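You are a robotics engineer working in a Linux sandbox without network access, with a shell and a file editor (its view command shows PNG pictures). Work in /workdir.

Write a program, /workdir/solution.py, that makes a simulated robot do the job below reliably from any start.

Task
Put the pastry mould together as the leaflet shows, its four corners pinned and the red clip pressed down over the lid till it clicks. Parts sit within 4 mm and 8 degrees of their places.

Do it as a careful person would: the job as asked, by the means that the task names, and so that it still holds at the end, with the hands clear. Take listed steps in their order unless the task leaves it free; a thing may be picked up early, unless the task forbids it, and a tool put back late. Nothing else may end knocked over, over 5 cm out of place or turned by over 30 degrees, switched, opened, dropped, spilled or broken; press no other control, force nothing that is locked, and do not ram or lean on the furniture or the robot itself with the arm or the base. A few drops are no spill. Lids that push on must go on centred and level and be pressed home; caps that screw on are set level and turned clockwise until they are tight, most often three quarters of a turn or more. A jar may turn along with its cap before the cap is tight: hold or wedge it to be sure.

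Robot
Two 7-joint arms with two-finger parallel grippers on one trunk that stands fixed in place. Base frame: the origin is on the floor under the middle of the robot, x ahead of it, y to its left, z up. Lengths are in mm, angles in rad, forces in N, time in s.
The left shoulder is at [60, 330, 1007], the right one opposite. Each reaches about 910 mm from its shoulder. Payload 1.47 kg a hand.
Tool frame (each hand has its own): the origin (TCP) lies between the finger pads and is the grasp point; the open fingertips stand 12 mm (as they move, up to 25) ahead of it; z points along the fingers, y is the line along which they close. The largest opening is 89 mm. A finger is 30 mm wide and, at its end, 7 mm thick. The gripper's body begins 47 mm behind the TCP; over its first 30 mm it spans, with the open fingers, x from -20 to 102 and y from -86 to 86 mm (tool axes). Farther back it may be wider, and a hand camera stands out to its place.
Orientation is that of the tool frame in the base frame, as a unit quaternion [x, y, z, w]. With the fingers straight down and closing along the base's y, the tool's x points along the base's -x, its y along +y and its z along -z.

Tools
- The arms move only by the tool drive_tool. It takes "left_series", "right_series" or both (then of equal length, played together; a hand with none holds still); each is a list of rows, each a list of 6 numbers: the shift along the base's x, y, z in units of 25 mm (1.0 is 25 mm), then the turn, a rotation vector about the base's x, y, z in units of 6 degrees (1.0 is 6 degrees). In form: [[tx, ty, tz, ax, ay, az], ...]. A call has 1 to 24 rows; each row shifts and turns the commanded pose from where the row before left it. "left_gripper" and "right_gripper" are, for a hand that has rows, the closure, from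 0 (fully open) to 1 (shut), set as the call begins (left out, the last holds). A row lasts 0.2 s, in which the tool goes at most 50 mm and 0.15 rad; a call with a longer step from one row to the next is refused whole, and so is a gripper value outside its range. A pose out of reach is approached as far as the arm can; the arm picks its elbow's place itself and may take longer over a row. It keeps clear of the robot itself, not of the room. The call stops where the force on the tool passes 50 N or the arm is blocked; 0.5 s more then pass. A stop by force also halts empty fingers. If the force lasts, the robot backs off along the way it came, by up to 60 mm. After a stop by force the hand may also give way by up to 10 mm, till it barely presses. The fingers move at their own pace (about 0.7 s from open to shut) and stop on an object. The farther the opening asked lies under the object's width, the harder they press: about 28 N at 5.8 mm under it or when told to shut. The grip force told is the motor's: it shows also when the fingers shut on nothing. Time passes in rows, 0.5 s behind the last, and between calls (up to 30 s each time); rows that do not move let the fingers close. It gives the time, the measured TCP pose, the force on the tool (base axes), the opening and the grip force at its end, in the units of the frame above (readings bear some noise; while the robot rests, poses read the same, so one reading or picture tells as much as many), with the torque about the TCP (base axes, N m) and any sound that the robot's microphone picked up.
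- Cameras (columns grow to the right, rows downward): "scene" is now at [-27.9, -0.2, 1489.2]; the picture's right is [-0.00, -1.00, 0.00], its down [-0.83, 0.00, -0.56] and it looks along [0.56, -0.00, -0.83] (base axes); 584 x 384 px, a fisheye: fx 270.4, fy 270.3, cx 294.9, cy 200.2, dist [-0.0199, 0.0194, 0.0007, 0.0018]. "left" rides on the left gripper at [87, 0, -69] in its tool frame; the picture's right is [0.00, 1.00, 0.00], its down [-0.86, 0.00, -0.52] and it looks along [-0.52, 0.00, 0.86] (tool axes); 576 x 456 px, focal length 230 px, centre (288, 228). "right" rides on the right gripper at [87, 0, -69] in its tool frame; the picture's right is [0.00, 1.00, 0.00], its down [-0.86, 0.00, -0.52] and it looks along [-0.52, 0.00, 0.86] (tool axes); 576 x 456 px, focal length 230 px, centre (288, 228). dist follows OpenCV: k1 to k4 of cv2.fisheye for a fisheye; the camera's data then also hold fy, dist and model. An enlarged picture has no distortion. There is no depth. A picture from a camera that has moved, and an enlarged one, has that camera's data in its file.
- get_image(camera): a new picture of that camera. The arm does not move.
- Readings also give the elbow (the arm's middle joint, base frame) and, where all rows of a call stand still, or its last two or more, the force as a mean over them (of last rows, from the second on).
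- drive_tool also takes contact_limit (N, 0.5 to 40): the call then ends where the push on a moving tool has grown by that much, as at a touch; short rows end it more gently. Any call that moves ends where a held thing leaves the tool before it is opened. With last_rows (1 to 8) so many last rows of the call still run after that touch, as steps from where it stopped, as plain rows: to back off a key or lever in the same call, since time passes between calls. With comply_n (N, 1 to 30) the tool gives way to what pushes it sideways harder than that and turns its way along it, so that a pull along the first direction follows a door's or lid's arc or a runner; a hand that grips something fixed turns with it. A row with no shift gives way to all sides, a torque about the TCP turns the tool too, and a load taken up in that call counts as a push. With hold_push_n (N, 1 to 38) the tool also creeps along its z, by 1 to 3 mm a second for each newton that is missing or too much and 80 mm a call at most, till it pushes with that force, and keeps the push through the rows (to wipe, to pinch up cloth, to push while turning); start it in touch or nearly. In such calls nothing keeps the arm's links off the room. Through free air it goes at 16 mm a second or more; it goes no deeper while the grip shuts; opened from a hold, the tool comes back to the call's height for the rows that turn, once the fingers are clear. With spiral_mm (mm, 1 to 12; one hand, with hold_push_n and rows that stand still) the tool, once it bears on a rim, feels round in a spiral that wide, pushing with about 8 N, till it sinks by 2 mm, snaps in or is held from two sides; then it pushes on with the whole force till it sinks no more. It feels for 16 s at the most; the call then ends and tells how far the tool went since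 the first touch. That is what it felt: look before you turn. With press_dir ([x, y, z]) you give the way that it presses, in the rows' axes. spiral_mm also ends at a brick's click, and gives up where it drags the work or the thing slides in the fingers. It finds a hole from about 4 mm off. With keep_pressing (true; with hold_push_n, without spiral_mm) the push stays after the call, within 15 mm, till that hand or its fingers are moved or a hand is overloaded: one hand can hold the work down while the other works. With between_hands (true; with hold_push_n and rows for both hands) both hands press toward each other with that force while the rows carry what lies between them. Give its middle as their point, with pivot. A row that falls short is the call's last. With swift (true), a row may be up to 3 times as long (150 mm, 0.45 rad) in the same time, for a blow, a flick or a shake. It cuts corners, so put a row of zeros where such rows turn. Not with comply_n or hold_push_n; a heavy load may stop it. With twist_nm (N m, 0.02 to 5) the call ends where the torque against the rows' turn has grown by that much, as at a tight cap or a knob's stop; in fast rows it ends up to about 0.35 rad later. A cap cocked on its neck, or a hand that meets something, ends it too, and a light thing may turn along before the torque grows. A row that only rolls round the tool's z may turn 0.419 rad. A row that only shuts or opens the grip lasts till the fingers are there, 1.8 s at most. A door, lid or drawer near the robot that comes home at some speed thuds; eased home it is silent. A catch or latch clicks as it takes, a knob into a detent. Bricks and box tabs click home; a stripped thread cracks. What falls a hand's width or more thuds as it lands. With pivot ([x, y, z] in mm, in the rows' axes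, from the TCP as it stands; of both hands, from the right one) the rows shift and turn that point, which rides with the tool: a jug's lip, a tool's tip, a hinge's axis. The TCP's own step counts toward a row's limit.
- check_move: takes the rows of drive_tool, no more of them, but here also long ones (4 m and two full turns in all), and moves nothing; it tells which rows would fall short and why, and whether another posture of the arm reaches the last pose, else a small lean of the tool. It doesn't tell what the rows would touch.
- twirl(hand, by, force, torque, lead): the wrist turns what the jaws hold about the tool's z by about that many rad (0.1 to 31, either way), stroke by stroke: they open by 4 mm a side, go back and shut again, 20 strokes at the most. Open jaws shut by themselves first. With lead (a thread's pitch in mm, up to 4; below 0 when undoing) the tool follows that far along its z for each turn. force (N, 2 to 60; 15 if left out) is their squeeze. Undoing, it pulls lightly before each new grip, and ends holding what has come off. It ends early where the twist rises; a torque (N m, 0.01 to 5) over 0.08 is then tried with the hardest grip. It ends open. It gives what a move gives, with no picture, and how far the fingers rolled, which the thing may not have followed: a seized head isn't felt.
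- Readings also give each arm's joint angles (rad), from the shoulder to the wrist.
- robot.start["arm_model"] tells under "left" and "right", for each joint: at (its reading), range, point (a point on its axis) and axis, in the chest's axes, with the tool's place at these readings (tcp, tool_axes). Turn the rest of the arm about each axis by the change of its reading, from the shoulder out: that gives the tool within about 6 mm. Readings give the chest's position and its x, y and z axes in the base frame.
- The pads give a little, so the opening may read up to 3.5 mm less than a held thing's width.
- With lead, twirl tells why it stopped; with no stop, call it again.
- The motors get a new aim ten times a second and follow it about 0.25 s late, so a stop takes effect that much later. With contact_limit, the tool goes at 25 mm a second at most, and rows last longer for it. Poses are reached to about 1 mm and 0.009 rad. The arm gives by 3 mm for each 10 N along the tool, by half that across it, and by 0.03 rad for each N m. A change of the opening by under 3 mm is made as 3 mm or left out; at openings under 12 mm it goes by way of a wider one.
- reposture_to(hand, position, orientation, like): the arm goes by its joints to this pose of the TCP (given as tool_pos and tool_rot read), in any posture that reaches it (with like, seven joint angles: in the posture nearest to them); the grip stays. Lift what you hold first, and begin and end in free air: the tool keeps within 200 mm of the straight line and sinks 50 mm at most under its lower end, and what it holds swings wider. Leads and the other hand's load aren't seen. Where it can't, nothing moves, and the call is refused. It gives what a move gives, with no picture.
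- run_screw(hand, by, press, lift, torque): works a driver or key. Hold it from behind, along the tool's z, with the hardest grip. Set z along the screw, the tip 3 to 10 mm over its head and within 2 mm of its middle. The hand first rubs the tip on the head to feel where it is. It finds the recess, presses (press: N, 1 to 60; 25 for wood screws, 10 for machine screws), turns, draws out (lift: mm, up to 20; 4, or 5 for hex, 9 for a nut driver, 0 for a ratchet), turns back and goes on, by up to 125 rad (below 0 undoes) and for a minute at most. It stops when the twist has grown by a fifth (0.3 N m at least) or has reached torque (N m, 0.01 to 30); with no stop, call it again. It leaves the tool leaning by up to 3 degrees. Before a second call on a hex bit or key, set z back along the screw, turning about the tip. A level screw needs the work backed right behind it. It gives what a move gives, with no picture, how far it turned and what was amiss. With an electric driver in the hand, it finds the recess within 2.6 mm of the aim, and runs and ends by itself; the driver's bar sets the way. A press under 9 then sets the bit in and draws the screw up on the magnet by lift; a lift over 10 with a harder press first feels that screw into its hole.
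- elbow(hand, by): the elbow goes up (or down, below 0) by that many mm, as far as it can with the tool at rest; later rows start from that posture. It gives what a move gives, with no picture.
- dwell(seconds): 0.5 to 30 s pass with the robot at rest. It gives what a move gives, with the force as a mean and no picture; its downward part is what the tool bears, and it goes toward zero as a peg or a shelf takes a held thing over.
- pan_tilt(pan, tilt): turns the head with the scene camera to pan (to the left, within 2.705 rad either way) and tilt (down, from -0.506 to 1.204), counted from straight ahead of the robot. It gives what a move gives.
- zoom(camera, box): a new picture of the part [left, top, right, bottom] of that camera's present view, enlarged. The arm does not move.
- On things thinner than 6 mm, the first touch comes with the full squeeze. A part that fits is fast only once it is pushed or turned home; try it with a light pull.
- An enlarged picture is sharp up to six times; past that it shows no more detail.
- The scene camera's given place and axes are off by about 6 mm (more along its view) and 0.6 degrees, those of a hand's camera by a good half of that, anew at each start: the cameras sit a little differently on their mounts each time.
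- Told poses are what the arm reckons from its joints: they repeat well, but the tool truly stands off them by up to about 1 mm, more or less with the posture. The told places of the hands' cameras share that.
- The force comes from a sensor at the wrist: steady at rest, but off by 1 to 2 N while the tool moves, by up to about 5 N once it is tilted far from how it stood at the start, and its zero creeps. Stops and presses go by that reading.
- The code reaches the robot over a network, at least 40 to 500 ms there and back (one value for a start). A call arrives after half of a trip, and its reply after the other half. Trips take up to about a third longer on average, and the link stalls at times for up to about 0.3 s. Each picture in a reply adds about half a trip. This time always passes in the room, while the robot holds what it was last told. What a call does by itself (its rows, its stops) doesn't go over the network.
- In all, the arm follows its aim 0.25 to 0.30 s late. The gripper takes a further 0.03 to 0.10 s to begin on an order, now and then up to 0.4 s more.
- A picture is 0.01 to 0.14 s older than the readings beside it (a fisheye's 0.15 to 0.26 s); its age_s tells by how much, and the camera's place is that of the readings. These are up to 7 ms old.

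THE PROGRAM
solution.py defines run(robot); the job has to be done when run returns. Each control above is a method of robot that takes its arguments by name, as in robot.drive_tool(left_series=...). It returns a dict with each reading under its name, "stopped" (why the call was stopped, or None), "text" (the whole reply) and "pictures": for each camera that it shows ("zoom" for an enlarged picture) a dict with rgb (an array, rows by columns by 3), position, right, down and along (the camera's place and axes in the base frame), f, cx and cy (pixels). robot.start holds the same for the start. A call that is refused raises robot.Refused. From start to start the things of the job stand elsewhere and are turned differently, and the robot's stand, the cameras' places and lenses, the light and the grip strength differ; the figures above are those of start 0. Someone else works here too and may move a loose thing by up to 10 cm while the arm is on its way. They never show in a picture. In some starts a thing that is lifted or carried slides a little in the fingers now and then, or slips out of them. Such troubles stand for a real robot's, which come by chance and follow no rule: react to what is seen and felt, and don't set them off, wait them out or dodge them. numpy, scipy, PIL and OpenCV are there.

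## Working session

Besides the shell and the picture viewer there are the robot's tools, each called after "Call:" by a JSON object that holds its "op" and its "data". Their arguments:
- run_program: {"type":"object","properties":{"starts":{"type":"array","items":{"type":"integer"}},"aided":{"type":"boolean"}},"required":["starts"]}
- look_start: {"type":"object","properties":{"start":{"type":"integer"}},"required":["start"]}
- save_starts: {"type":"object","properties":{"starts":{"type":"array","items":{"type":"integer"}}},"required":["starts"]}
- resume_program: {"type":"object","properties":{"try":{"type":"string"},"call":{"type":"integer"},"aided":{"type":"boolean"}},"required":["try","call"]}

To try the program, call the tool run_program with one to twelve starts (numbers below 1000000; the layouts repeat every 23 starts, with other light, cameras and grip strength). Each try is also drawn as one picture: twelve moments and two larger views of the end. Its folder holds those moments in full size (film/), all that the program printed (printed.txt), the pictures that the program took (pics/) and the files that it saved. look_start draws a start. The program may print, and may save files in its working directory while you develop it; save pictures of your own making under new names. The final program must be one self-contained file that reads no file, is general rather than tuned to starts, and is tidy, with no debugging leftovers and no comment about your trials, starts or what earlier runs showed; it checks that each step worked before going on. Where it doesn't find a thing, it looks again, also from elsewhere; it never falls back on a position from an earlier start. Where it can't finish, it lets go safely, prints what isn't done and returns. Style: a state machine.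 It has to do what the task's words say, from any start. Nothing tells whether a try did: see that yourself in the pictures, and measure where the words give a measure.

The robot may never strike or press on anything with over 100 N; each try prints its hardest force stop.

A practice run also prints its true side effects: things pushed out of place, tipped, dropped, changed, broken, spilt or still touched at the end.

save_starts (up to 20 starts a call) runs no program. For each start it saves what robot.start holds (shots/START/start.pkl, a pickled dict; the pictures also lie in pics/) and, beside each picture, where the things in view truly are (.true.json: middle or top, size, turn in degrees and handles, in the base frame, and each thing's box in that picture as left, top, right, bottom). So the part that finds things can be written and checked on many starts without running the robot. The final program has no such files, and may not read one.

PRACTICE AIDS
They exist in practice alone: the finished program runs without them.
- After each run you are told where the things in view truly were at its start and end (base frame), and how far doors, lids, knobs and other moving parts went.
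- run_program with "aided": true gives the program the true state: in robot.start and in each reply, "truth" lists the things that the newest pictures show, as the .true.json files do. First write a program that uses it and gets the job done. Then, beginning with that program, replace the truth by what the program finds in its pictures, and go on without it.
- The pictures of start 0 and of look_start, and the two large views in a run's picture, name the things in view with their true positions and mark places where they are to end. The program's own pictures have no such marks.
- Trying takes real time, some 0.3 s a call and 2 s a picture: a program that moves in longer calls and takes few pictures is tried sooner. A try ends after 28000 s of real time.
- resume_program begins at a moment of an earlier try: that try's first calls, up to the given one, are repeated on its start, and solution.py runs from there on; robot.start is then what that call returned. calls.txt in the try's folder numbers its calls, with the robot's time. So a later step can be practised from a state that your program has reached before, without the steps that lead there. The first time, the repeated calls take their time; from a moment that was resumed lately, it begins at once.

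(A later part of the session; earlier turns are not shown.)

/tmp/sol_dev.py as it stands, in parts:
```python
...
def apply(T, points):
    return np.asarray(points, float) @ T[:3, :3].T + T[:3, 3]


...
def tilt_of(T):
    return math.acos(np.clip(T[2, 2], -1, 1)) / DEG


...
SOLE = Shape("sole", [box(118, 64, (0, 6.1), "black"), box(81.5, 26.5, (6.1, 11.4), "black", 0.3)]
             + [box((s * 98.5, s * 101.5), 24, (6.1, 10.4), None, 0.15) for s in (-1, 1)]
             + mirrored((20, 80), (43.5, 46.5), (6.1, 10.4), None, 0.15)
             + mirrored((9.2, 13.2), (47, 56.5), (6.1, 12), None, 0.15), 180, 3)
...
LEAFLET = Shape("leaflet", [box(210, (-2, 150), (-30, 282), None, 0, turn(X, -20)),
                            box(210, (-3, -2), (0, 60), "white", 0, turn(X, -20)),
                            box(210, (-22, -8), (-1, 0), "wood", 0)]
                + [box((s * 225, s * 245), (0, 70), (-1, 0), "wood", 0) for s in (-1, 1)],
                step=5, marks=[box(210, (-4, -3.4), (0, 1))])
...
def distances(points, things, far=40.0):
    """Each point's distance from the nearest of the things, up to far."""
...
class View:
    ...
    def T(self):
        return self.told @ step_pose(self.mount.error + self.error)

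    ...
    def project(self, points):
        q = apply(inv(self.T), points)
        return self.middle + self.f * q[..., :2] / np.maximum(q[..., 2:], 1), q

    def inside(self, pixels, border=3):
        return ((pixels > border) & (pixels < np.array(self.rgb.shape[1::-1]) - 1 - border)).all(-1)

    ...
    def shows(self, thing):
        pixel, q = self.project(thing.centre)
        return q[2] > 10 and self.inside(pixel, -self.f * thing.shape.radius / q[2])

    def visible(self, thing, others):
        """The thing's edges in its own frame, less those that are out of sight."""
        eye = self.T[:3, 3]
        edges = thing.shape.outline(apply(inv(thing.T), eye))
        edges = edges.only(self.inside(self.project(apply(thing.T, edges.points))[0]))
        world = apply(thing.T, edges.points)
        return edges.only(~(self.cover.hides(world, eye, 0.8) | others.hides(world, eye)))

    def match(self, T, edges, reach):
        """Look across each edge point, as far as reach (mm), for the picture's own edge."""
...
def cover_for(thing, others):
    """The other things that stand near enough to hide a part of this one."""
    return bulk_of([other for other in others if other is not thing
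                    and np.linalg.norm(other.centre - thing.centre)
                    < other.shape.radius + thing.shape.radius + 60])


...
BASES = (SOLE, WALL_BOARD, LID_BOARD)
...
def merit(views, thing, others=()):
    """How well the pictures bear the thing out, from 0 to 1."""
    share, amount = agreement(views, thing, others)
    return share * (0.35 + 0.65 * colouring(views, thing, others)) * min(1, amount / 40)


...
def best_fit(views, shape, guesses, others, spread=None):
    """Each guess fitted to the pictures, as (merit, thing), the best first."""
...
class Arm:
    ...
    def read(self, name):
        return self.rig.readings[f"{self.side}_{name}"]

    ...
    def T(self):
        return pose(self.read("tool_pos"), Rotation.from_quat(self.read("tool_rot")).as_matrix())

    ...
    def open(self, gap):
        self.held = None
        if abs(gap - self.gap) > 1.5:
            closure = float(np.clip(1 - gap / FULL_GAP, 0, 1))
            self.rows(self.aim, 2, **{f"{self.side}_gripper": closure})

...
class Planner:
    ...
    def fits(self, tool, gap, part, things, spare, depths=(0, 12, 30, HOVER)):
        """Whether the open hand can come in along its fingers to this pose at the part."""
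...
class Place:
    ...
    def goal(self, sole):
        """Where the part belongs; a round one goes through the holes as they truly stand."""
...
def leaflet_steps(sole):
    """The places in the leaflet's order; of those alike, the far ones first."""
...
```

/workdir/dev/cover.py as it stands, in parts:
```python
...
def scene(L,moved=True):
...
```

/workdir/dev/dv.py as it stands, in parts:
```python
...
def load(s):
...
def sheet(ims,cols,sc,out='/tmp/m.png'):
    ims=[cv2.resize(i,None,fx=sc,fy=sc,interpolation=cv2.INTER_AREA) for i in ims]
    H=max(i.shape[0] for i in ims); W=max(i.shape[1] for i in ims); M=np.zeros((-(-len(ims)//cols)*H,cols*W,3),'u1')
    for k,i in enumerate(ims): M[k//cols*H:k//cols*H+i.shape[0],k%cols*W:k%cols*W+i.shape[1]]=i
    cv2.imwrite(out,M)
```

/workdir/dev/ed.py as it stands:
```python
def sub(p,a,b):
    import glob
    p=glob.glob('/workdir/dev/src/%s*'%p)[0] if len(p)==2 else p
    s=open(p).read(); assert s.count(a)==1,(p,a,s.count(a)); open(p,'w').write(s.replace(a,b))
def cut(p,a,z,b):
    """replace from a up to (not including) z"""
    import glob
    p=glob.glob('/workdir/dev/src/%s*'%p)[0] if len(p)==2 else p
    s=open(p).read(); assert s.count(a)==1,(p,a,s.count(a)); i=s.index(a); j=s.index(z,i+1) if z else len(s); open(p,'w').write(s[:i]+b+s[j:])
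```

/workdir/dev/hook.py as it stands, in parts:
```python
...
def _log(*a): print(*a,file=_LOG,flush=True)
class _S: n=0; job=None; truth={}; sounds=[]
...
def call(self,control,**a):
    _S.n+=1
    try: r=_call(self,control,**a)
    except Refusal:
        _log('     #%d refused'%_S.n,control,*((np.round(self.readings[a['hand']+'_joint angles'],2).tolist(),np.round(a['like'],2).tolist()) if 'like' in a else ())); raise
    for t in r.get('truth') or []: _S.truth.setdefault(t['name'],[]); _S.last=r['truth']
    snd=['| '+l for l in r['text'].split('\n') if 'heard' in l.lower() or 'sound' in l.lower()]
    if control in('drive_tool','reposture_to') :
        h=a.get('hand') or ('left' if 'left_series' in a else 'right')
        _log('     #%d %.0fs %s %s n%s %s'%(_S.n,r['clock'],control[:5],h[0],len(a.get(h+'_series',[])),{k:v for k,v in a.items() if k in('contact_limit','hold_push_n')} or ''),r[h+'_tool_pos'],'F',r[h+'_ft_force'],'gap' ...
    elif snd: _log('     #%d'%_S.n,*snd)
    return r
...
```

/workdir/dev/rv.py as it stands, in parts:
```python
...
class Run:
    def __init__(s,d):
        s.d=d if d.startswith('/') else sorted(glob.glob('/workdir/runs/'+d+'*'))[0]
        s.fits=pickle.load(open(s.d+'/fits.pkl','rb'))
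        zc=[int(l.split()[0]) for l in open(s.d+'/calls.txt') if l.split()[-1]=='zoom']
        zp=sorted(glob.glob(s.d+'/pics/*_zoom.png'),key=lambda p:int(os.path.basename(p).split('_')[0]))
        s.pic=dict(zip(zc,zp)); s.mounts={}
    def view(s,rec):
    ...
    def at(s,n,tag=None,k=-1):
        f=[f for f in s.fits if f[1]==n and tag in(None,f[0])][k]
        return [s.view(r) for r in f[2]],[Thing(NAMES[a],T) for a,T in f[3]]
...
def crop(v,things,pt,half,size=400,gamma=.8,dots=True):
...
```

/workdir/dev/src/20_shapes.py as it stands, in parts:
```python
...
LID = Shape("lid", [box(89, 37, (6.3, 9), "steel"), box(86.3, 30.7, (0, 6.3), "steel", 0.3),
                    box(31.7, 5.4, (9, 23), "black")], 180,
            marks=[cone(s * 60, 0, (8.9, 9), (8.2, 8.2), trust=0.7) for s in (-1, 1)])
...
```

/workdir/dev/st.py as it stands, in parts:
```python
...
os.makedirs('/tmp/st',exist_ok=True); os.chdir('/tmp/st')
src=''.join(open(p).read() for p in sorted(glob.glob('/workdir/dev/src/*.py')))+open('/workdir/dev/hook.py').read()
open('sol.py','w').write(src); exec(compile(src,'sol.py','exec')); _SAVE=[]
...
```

```bash
cd /workdir && python3 dev/sum.py 020_start41 2 | sed -n '14,200p' | grep -v "plan pin\|final" | cut -c1-170 | head -50; grep -h "AMISS\|gone?" runs/020_start41/log.txt | head -8 | cut -c1-200
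```

```text
  found chimney [566.5 -64.  770. ] yaw -0.0 tilt 0.0 0.5
#29  plan long wall [665 396 787] -98 tilt 0 left w 3 gap 25 lean 0 0 aside True 0.7s
    == set_down #38 long wall
    == seek #48 long wall
#58  plan sole [602 199 746 ] 88 tilt 0 left w 53 gap 66 feel True lean 0 0 0.1s
    == set_down #72 sole
#110  plan long wall [381 320 775 ] 90 tilt 0 left w 3 gap 25 lean 0 0 0.3s
    #133 long wall   misfit [ 0.4 -0.5 -0.2] 0.4 OK m 0.6
#137  plan long wall [746 517 787 ] -70 tilt 0 left w 3 gap 25 lean 0 1 0.2s
    #157 long wall   misfit [-0.2  0.2 -0. ] 0.4 OK m 0.7
#161  plan short wall [526 550 787 ] -67 tilt 0 left w 3 gap 25 lean 0 0 0.2s
    #190 short wall   misfit [-0.2 -0.   0. ] 0.5 OK m 0.6
#194  plan short wall [628 598 787 ] 132 tilt 0 left w 3 gap 25 lean 0 0 0.3s
    #217 short wall   misfit [ 0.5 -0.1 -0. ] 0.1 OK m 0.7
    #248 pin   misfit [ 0.7 -0.9 -0. ] 0.5 OK m 0.7
    #283 pin   misfit [-0. -1.  0.] 0.9 OK m 0.7
    #315 pin   misfit [0.6 0.  0. ] 0.3 OK m 0.7
    #345 pin   misfit [ 0.6 -0.4 -0.1] 0.2 OK m 0.7
#349  plan lid [697 -94 763] 89 tilt 0 right w 10 gap 32 lean 0 0 0.1s
    #373 lid   misfit [ 1.  -0.8  0.4] 0.2 OK m 0.6
#377  plan clip [ 553 -179 805] 89 tilt 0 right w 27 gap 49 lean 0 0 0.1s
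    == press #421 clip
    #425 clip   misfit [-0.4  0.1  0.1] 0.4 OK m 0.6
#430  plan chimney [539 1 770 ] 0 tilt 0 left w 26 gap 46 lean 0 0 0.3s
    #451 chimney   misfit [-0.4 -0.1  0.1] 0.1 OK m 0.7
#455  plan chimney [566 -64 770 ] -0 tilt 0 left w 26 gap 46 lean 0 0 0.3s
== insert #465 chimney !! TROUBLE the long wall has left its place
    == put_away #475 chimney
    == seek #481 chimney
#492  plan chimney [389 183 755] -91 tilt 11 left w 26 gap 46 lean 11 0 0.2s
== insert #506 chimney !! TROUBLE the long wall has left its place
    == put_away #513 chimney
    == seek #519 chimney
#530  plan chimney [390 179 757] -89 tilt 0 left w 26 gap 46 lean 0 0 0.3s
== insert #540 chimney !! TROUBLE the long wall has left its place
    == put_away #547 chimney
    == seek #553 chimney
#564  plan chimney [390 178 757] 90 tilt 0 left w 26 gap 46 lean 0 0 0.3s
== insert #574 chimney !! TROUBLE the long wall has left its place
    == put_away #581 chimney
    == seek #587 chimney
#598  plan chimney [390 178 757] 89 tilt 0 left w 26 gap 46 lean 0 0 0.2s
    #622 chimney   misfit [-0.7 -0.4  0.3] 0.0 OK m 0.6
  >> The mould is put together.
  watch long wall [399.9 -39.5 781.3] yaw -90.5 tilt 0.1 [0.2 0.2 0. ] [-1.3  3.3 -0. ] 0.3657741907430398 m 0.42 AMISS
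  watch long wall [400.1 -39.6 781.4] yaw -90.2 tilt 0.1 [ 0.2 -0.1  0. ] [-1.2  3.5  0. ] 0.07503021283962481 m 0.46 AMISS
  watch long wall [400.1 -39.6 781.3] yaw -90.2 tilt 0.1 [ 1.1 -0.   0.1] [-1.2  3.5  0. ] 0.09248415843773586 m 0.44 AMISS
  watch long wall [400.3 -39.6 781.3] yaw -90.1 tilt 0.0 [ 0.2  0.  -0. ] [-1.2  3.7  0. ] 0.08273053728143559 m 0.48 AMISS
  watch long wall [400.2 -39.6 781.3] yaw -90.1 tilt 0.1 [ 1.1 -0.1  0.1] [-1.2  3.6  0. ] 0.10070841299842309 m 0.44 AMISS
  watch long wall [400.2 -39.5 781.3] yaw -90.1 tilt 0.0 [ 0.  0. -0.] [-1.3  3.6 -0. ] 0.08973362165824356 m 0.48 AMISS
  watch long wall [399.8 -39.6 781.3] yaw -90.6 tilt 0.1 [1.7 0.1 0. ] [-1.2  3.3 -0. ] 0.4297947185993591 m 0.42 AMISS
  watch long wall [400.1 -39.6 781.4] yaw -90.2 tilt 0.1 [0.3 0.  0. ] [-1.2  3.6  0. ] 0.1221901004384082 m 0.49 AMISS
```

```bash
cd /workdir && cat dev/cover.py; sed -n 150,222p dev/src/20_shapes.py; sed -n 232,307p dev/src/20_shapes.py; cat > /tmp/v.py <<'EOF'
exec(open('/workdir/dev/dv.py').read()); exec(open('/workdir/dev/rv.py').read())
r=Run('020_start47'); n=[f[1] for f in r.fits if f[0]=='stock' and f[1]>637][1]
vs,ths=r.at(n,'stock'); lid=[t for t in ths if t.shape is LID][0]; print(n,lid.centre,tilt_of(lid.T))
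sheet([crop(v,ths,lid.centre,130,330) for v in vs if v.inside(v.project(lid.centre)[0],20)][:4],4,1)
EOF
python3 /tmp/v.py
```

```text
# planner coverage: cover.py shape tip n [layout]
exec(open('/workdir/dev/det.py').read().split("if __name__")[0])
NAMES={s.name:s for s in (SOLE,LONG,SHORT,PIN,LID,CHIMNEY,CLIP,WALL_BOARD,LID_BOARD,LEAFLET)}
def scene(L,moved=True):
    job=Job(Fake(L)); things,low,inside=pickle.load(open('/workdir/data/scene%d.pkl'%L,'rb'))
    job.rig.things=[Thing(NAMES[n],T) for n,T in things]; job.worktop=Worktop.__new__(Worktop); job.worktop.low,job.worktop.inside=low,inside
    for t in job.rig.things:
        if not t.shape.symmetry: t.T=levelled(t.T,np.eye(4))
    for a in job.rig.arms:
        job.rig.readings.update({a.side+'_tool_pos':a.home[:3,3],a.side+'_tool_rot':Rotation.from_matrix(a.home[:3,:3]).as_quat(),a.side+'_joint angles':a.chain.postures([a.home])[0][0]}); a.aim=a.T
    if moved:
        job.sole.T=job.free_spots(job.sole,turn(Z,90),30)[0]; job.places=leaflet_steps(job.sole)
    return job
def upto(job,shape,k):
    """seat everything before the k-th place of this shape"""
    place=[p for p in job.places if p.shape is shape][k]
    for p in job.places[:job.places.index(place)]:
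        p.part=[t for t in job.loose if t.shape is p.shape][0]; p.part.T=p.goal(job.sole)
    return place,[t for t in job.loose if t.shape is shape][0]
def scatter(job,th,tip,rnd):
    s=job.sole.centre
    while True:
        T=pose((rnd.uniform(s[0]-90,720),rnd.uniform(*((s[1]-150,520) if th.shape in(LONG,SHORT) else (-380,s[1]+180))),740))@turn(Z,rnd.uniform(0,360))@resting(th.shape,tip)
        boards=[b for b in job.rig.things if b.shape in BASES[1:]]
        for up in(0,12):
            P=apply(shifted(T,up*Z),th.shape.skin)
            if job.worktop.inset(P).min()>0 and distances(P+.5*Z,job.without(th)).min()>.4 and distances(P+Z,[t for t in job.without(th) if t not in boards]).min()>1 and(not up or (distances(P*(1,1,0)+745*Z,boards)<0).mean()>.8):
                th.T=shifted(T,up*Z)
                if not th.shape.symmetry: th.T=levelled(th.T,np.eye(4))
                return
def tell(job,ok):
    if not ok: return 'FAIL'
    p=job.pick; d=job.planner.place(p.arm,job.part,inv(p.grip.T),p.grip.width,job.goals)
    return ('aside' if job.is_aside else 'goal')+('' if d else '+pass')+' w%d%s'%(p.grip.width,'f'*p.grip.feel)
def why(job,th,goals):
    from collections import Counter
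    pl=job.planner; c=Counter(); best={}
    for p in pl.picks(th):
        tool=p.tool(th); g=p.grip; key='%s w%d lean%d'%(p.arm.side[0],g.width,round(lean_of(tool),-1))
        if pl.opening(p,th,1.2) is None:
            T=backed(tool,3.5*g.feel); h=hand_shape(round(g.gaps[-1])); P=[apply(backed(T,d),h.skin) for d in(0,12,30,70)]+[apply(tool,hand_shape(round(g.width)).skin)]
            l=[(min((distances(q,[t])-h.margin).min() for q in P[:4])-1.2*(t.shape not in BASES and t is not th),t.shape.name if t is not th else 'self') for t in job.rig.things]+[(min((q[:,2]-740-h.margin).min() for q in P[:4]),'table')]
            d,n=min(l); r=n if d<0 else 'closed/skew'
            best[key,r]=max(best.get((key,r),-99),round(d,1))
        else: r='OK' if pl.place(p.arm,th,inv(g.T),g.width,goals) else 'OKpass' if pl.meeting(p.arm,th,inv(g.T),g.width,goals) else 'no onward'
        c[key,r]+=1
    for k,v in c.items(): print('  ',*k,v,best.get(k,''))
if __name__=='__main__':
    from collections import Counter
    N=int(sys.argv[1])
    for a in sys.argv[2:]:
        name,tip=a.split(':'); shape=globals()[name]; rnd=np.random.default_rng(1); c=Counter(); t0=time.time(); bad=[]
        for k in range(N):
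            job=scene((6,9,13,8)[k%4]); n=len([p for p in job.places if p.shape is shape]); place,th=upto(job,shape,rnd.integers(n)); scatter(job,th,float(tip),rnd)
            r=tell(job,job.plan([th],[place.goal(job.sole)])); c[r]+=1
            if r=='FAIL':
                o=min(job.without(th),key=lambda t:distances(th.skin+2*Z,[t],99).min()+20*(t.shape in BASES[1:] and th.skin[:,2].min()>748))
                bad.append('%d(%d,%d %s %.0f)'%(k,*th.centre[:2],o.shape.name,distances(th.skin+2*Z,[o],99).min()))
        print(a,dict(c),'%.1fs'%((time.time()-t0)/N),*bad,flush=True)
        rows = [solid.edges(step) for solid in self.drawn]
        self.rims = np.concatenate(rows)
        self.trust = np.repeat([solid.trust for solid in self.drawn], [len(r) for r in rows])
        self.inner = np.repeat([solid.inner for solid in self.drawn], [len(r) for r in rows])
        self.skin = np.concatenate([solid.skin(2 * step) for solid in solids])
        painted = [solid for solid in solids if solid.colour]
        rows = [solid.faces(2 * step) for solid in painted]
        self.faces = np.concatenate(rows)
        self.paint = np.repeat([COLOURS.index(solid.colour) for solid in painted],
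                               [len(r) for r in rows])
        low, high = self.skin.min(0), self.skin.max(0)
        self.centre, self.half = (low + high) / 2, (high - low) / 2
        self.radius = np.linalg.norm(self.half)

    def outline(self, eye):
        """The edges that show from the eye."""
        facing = np.einsum("nij,nj->ni", self.rims[:, 2:], unit(eye - self.rims[:, 0])) > 0.03
        faces = facing.sum(1)
        parts = [(np.stack([self.rims[:, 0], self.rims[:, 1], self.rims[:, 2:].sum(1)], 1),
                  self.trust * np.array([0, 1, 0.5])[faces], np.where(faces == 1, self.inner, -1))]
        for solid in self.drawn:
            if solid.radii is not None and solid.half[2] > 2:
                rows = solid.flanks(eye, self.step)
                parts.append((rows, np.full(len(rows), solid.trust), np.full(len(rows), solid.inner)))
        edges = Edges(*(np.concatenate(column) for column in zip(*parts)))
        edges = edges.only(edges.weight > 0)
        return edges.only(~self.bulk.hides(edges.points, eye))

    def patches(self, eye, up):
        """Points and colours of the faces that show from the eye; steel mirrors unless it faces up."""
        points, normals = self.faces[:, 0], self.faces[:, 1]
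        keep = (normals * unit(eye - points)).sum(1) > 0.4
        keep &= (self.paint != COLOURS.index("steel")) | (normals @ up > 0.7)
        keep[keep] = ~self.bulk.hides(points[keep], eye)
        return points[keep], self.paint[keep]


def wall_shape(name, half, foot, knuckle):
    """x runs along the wall and y toward its ribbed side, which faces out of the mould."""
    solids = [box(half, 1.5, (2.5, 70), "steel"), box(foot, 7, (0, 3), "steel", 0.7)]
    for side in (-1, 1):
        centre = (side * (half + 8.5), 6.5)
        solids.append(cone(*centre, knuckle, (5.75, 5.75), "steel", bores=((1, 3.3), (-1, 3.3))))
        web = pose((*centre, 0)) @ turn(Z, 90 - side * 63)
        solids.append(box((-14, -4), 1.5, (knuckle[0] + 1, knuckle[1] - 1), None, 0, web))
    return Shape(name, solids)


def mirrored(x, y, z, colour, trust):
    return [box(np.multiply(x, s), np.multiply(y, t), z, colour, trust)
            for s in (-1, 1) for t in (-1, 1)]


WORKTOP, FLOOR, WALL_HEIGHT, BOARD_HEIGHT = 740.0, 7, 70, 12
LONG = wall_shape("long wall", 88, 80, (14.5, 31.5))
SHORT = wall_shape("short wall", 33, 24, (48.7, 66))
SOLE = Shape("sole", [box(118, 64, (0, 6.1), "black"), box(81.5, 26.5, (6.1, 11.4), "black", 0.3)]
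             + [box((s * 98.5, s * 101.5), 24, (6.1, 10.4), None, 0.15) for s in (-1, 1)]
             + mirrored((20, 80), (43.5, 46.5), (6.1, 10.4), None, 0.15)
             + mirrored((9.2, 13.2), (47, 56.5), (6.1, 12), None, 0.15), 180, 3)
LID = Shape("lid", [box(89, 37, (6.3, 9), "steel"), box(86.3, 30.7, (0, 6.3), "steel", 0.3),
                    box(31.7, 5.4, (9, 23), "black")], 180,
            marks=[cone(s * 60, 0, (8.9, 9), (8.2, 8.2), trust=0.7) for s in (-1, 1)])
CLIP = Shape("clip", [box(8, 52.5, (87.5, 90.5), "red"), box(7, 13.8, (90.5, 106.5), "black")]
             + [box(8, (s * 49.5, s * 52.5), (0, 87.5), "red") for s in (-1, 1)], 180)
PIN = Shape("pin", [cone(0, 0, (56.2, 79.6), (5.35, 5.35), "gold"), cone(0, 0, (2.5, 56.2), (2, 2)),
                    cone(0, 0, (0, 2.5), (0.6, 2), trust=0.3)], 0, 1.5)
CHIMNEY = Shape("chimney", [cone(0, 0, (14, 36), (12, 13.5), "white", bores=((1, 10.4),)),
                            cone(0, 0, (2.5, 14), (7.3, 7.3), "white", 0.7),
                            cone(0, 0, (0, 2.5), (5.5, 7.3), None, 0.5, ((-1, 4),))], 0, 1.5)
WALL_BOARD = Shape("wall board", [box(130, 135, (0, 11), "green")], 180, 4)
LID_BOARD = Shape("lid board", [box(130, 135, (0, 11), "green")]
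                  + [cone(x, 5, (12, 44), (9, 9), trust=0.5) for x in (-98, -53, -8, 37)]
HOLES = {LONG: [(-96.5, 6.5, 23), (96.5, 6.5, 23)], SHORT: [(-41.5, 6.5, 57.3), (41.5, 6.5, 57.3)],
         LID: [(-60, 0, 5), (60, 0, 5)]}

FULL_GAP = 88.8


def tip_ahead(gap):
    """How far the fingertips stand ahead of the TCP at this opening."""
    return float(np.interp(gap, (0, 10, 27, 40, 53, 62, 71, 80, 89),
                           (24.5, 25.1, 25.3, 24.5, 22.8, 21, 18.8, 15.9, 12.3)))


class Outfit:
    """A piece of the robot: solids, and points on them with the margin that each should keep."""

    def __init__(self, groups):
        self.solids = [solid for solids, _, _ in groups for solid in solids]
        skins = [np.concatenate([solid.skin(step) for solid in solids]) for solids, step, _ in groups]
        self.skin = np.concatenate(skins)
        self.margin = np.repeat([margin for _, _, margin in groups], [len(skin) for skin in skins])
        self.bulk = Bulk([(self, np.eye(4))])
        self.centre = (self.skin.min(0) + self.skin.max(0)) / 2
        self.half = self.skin.max(0) - self.centre


@functools.lru_cache(None)
def hand_shape(gap):
    """The gripper in its tool frame, at an opening of whole millimetres."""
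    tip, side = tip_ahead(gap), gap / 2
    pads, links = [], []
    for s in (-1, 1):
        pads.append(box(15, (s * side, s * (side + 6.5)), (tip - 37, tip)))
        links += [box(9, (s * (side + 3), s * (side + 14)), (tip - 48, tip - 10)),
                  box(15, (s * min(side + 3, 25), s * (side + 22)), (-60, tip - 37)),
                  box(9, (s * (side + 3), s * (56 + gap / 3)), (-80, tip - 54))]
    body = [box(24, 52, (-80, -47)), box(40, 56, (-150, -80)), box((70, 104), 15, (-88, -54)),
            box((30, 90), 7, (-130, -88)), box((-58, -30), 18, (-120, -74)),
            cone(0, 0, (-290, -150), (52, 52))]
    return Outfit([(pads, 4.5, 0.0), (links, 7, 1.0), (body, 13, 6.0)])


FOREARM = Outfit([([cone(0, 0, (-50, 400), (62, 62))], 40, 0.0)])
UPPER_ARM = Outfit([([cone(0, 0, (-50, 350), (62, 62))], 40, 0.0)])
UNSEEN = Outfit([([box((250, 1100), 800, (0, 135)), box((790, 1100), 800, (0, 270))], 400, 0.0)])


class Thing:
    """A shape at a pose."""

    def __init__(self, shape, T):
        self.shape, self.T = shape, T

    @property
    def centre(self):
        return apply(self.T, self.shape.centre)

    @property
    def skin(self):
        return apply(self.T, self.shape.skin)


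def bulk_of(things, count=None):
    return Bulk([(thing.shape, thing.T) for thing in things], count)


def distances(points, things, far=40.0):
    """Each point's distance from the nearest of the things, up to far."""
    result = np.full(len(points), far)
    for thing in things:
        local = apply(inv(thing.T), points)
        near = (np.abs(local - thing.shape.centre) < thing.shape.half + far).all(1)
        if near.any():
            result[near] = np.minimum(result[near], thing.shape.bulk.distance(local[near]))
    return result

Traceback (most recent call last):
  File "/tmp/v.py", line 3, in <module>
    vs,ths=r.at(n,'stock'); lid=[t for t in ths if t.shape is LID][0]; print(n,lid.centre,tilt_of(lid.T))
           ~~~~^^^^^^^^^^^
  File "<string>", line 19, in at
  File "<string>", line 13, in view
KeyError: 648
```

View /tmp/m.png

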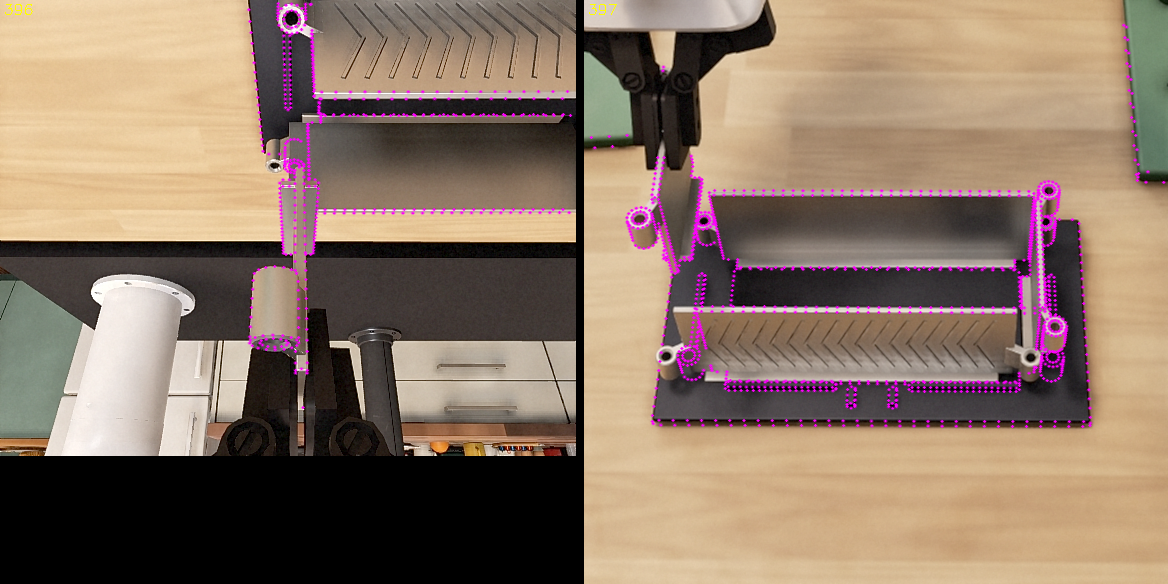

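```bash
cd /workdir && ls runs/020_start47/pics/*.png | wc -l; grep -c zoom runs/020_start47/calls.txt; cat > /tmp/v.py <<'EOF'
exec(open('/workdir/dev/dv.py').read()); exec(open('/workdir/dev/rv.py').read())
r=Run('020_start47'); print(max(r.pic)); n=582
vs,ths=r.at(n,'stock'); lid=[t for t in ths if t.shape is LID][0]; print(n,lid.centre,tilt_of(lid.T))
sheet([crop(v,ths,lid.centre,130,330) for v in vs if v.inside(v.project(lid.centre)[0],20)][:4],4,1)
EOF
python3 /tmp/v.py
```

```text
274
270
705Traceback (most recent call last):
  File "/tmp/v.py", line 3, in <module>
    vs,ths=r.at(n,'stock'); lid=[t for t in ths if t.shape is LID][0]; print(n,lid.centre,tilt_of(lid.T))
           ~~~~^^^^^^^^^^^
  File "<string>", line 19, in at
  File "<string>", line 13, in view
KeyError: 556
```

View /tmp/m.png

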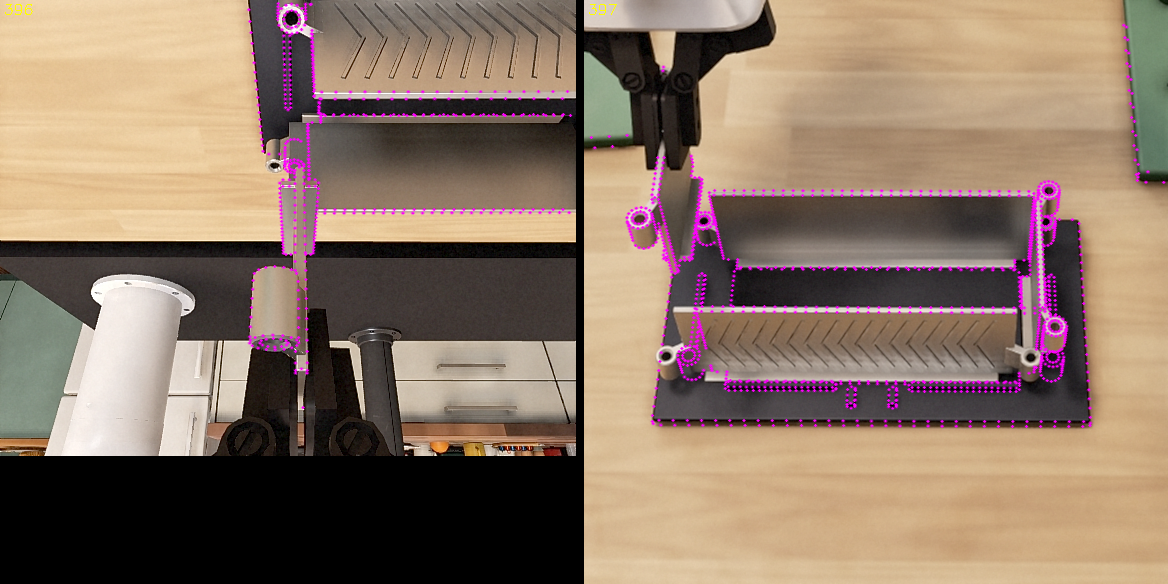

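```bash
cd /workdir && cat > /tmp/e.py <<'EOF'
exec(open('/workdir/dev/ed.py').read())
sub('/workdir/dev/rv.py',"        s.pic=dict(zip(zc,zp))","""        for k in [int(l.split()[0][1:]) for l in open(s.d+'/log.txt') if ' refused ' in l and l.lstrip()[0]=='#']: zc=[c+(c>=k) for c in zc]
        s.pic=dict(zip(zc,zp))""")
sub('/workdir/dev/hook.py',"        _log('     #%d refused'%_S.n,","        _S.n-=1; _log('     REFUSED',")
EOF
python3 /tmp/e.py; rm /tmp/m.png; python3 /tmp/v.py
```

```text
707
582 [ 690.8  -141.35  772.28] 147.13268965629632
```

View /tmp/m.png

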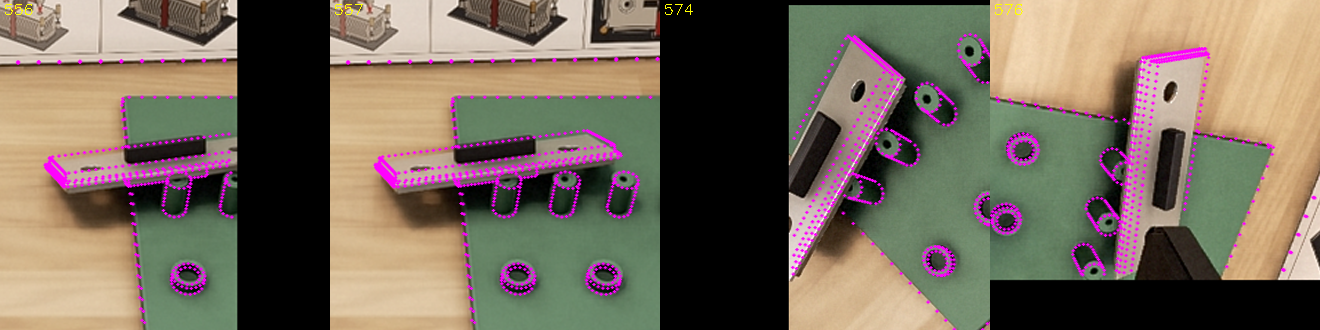

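```bash
cd /workdir && python3 - <<'EOF'
import json,glob
t=json.load(open(glob.glob('shots/1/pics/*scene.true.json')[0]))
t=t if isinstance(t,list) else list(t.values())[0]
print(t[1]); print(t[2])
EOF
cat > /tmp/v.py <<'EOF'
exec(open('/workdir/dev/dv.py').read()); exec(open('/workdir/dev/rv.py').read())
import sol_dev as S
def agreement2(views, thing, others=(), slack=0.8):
    cover = cover_for(thing, others); parts=[o for o in others if o is not thing and o.shape not in BASES and o.shape is not LEAFLET]
    found = total = 0.0
    for view in (view for view in views if view.shows(thing)):
        edges = view.visible(thing, cover)
        if len(edges.points) > 5:
            m = view.match(thing.T, edges, 2 * slack)
            near = np.exp(-0.5 * (m["offset"] / np.maximum(0.8, slack * m["scale"])) ** 2)
            w=m["weight"]*np.where(distances(m['world'],parts,5)<3.5,.15,1)
            found += (w * m["firm"] * near).sum(); total += w.sum()
    return found / (total + 5), total
old=S.agreement
def both(vs,th,ths):
    S.agreement=old; a=merit(vs,th,ths); S.agreement=agreement2; b=merit(vs,th,ths); S.agreement=old; return a,b
from collections import defaultdict
R=defaultdict(list)
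for run in ('020_start54','020_start58','020_start36','020_start39','020_start41','019_start14'):
    r=Run(run)
    for f in r.fits:
        if f[0] not in('release','watch'): continue
        vs,ths=r.at(f[1],f[0])
        for v in vs: v.mount.error=v.fitted
        sole=[t for t in ths if t.shape is SOLE][0]; places=leaflet_steps(sole)
        for p in places: p.part=next((t for t in ths if t.shape is p.shape and np.linalg.norm(t.centre-apply(sole.T@p.seat,p.shape.centre))<6),None)
        if f[0]=='watch' and f[1]!=r.fits[-1][1]: continue
        for p in places:
            if p.part:
                if old(vs,p.part,ths)[1]>60: R[p.shape.name,'true'].append(both(vs,p.part,ths))
            elif all(n.part for n in p.needs):
                th=best_fit(vs,p.shape,[p.goal(sole)],ths)[0][1]
                if old(vs,th,ths)[1]>60: R[p.shape.name,'ghost'].append(both(vs,th,ths))
for k in sorted(R):
    a=np.array(R[k]); q=(0,5,50) if k[1]=='true' else (50,95,100); print(k,len(a),np.percentile(a[:,0],q),np.percentile(a[:,1],q))
EOF
python3 /tmp/v.py
```

```text
('chimney', 'ghost') 30 [0.09 0.16 0.18] [0.07 0.16 0.18]
('chimney', 'true') 30 [0.51 0.52 0.65] [0.54 0.56 0.67]
('clip', 'ghost') 6 [0.03 0.03 0.03] [0.03 0.04 0.04]
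('clip', 'true') 24 [0.49 0.51 0.63] [0.51 0.52 0.63]
('lid', 'ghost') 30 [0.32 0.36 0.39] [0.23 0.33 0.37]
('lid', 'true') 30 [0.62 0.64 0.69] [0.52 0.54 0.65]
('long wall', 'ghost') 6 [0.08 0.1  0.1 ] [0.08 0.1  0.1 ]
('long wall', 'true') 127 [0.51 0.6  0.72] [0.12 0.56 0.72]
('pin', 'ghost') 19 [0.14 0.18 0.18] [0.1  0.14 0.14]
('pin', 'true') 78 [0.59 0.63 0.73] [0.61 0.64 0.72]
('short wall', 'ghost') 30 [0.12 0.16 0.19] [0.11 0.14 0.18]
('short wall', 'true') 125 [0.31 0.52 0.69] [0.09 0.21 0.7 ]Traceback (most recent call last):
  File "<stdin>", line 4, in <module>
TypeError: 'float' object is not subscriptable
```

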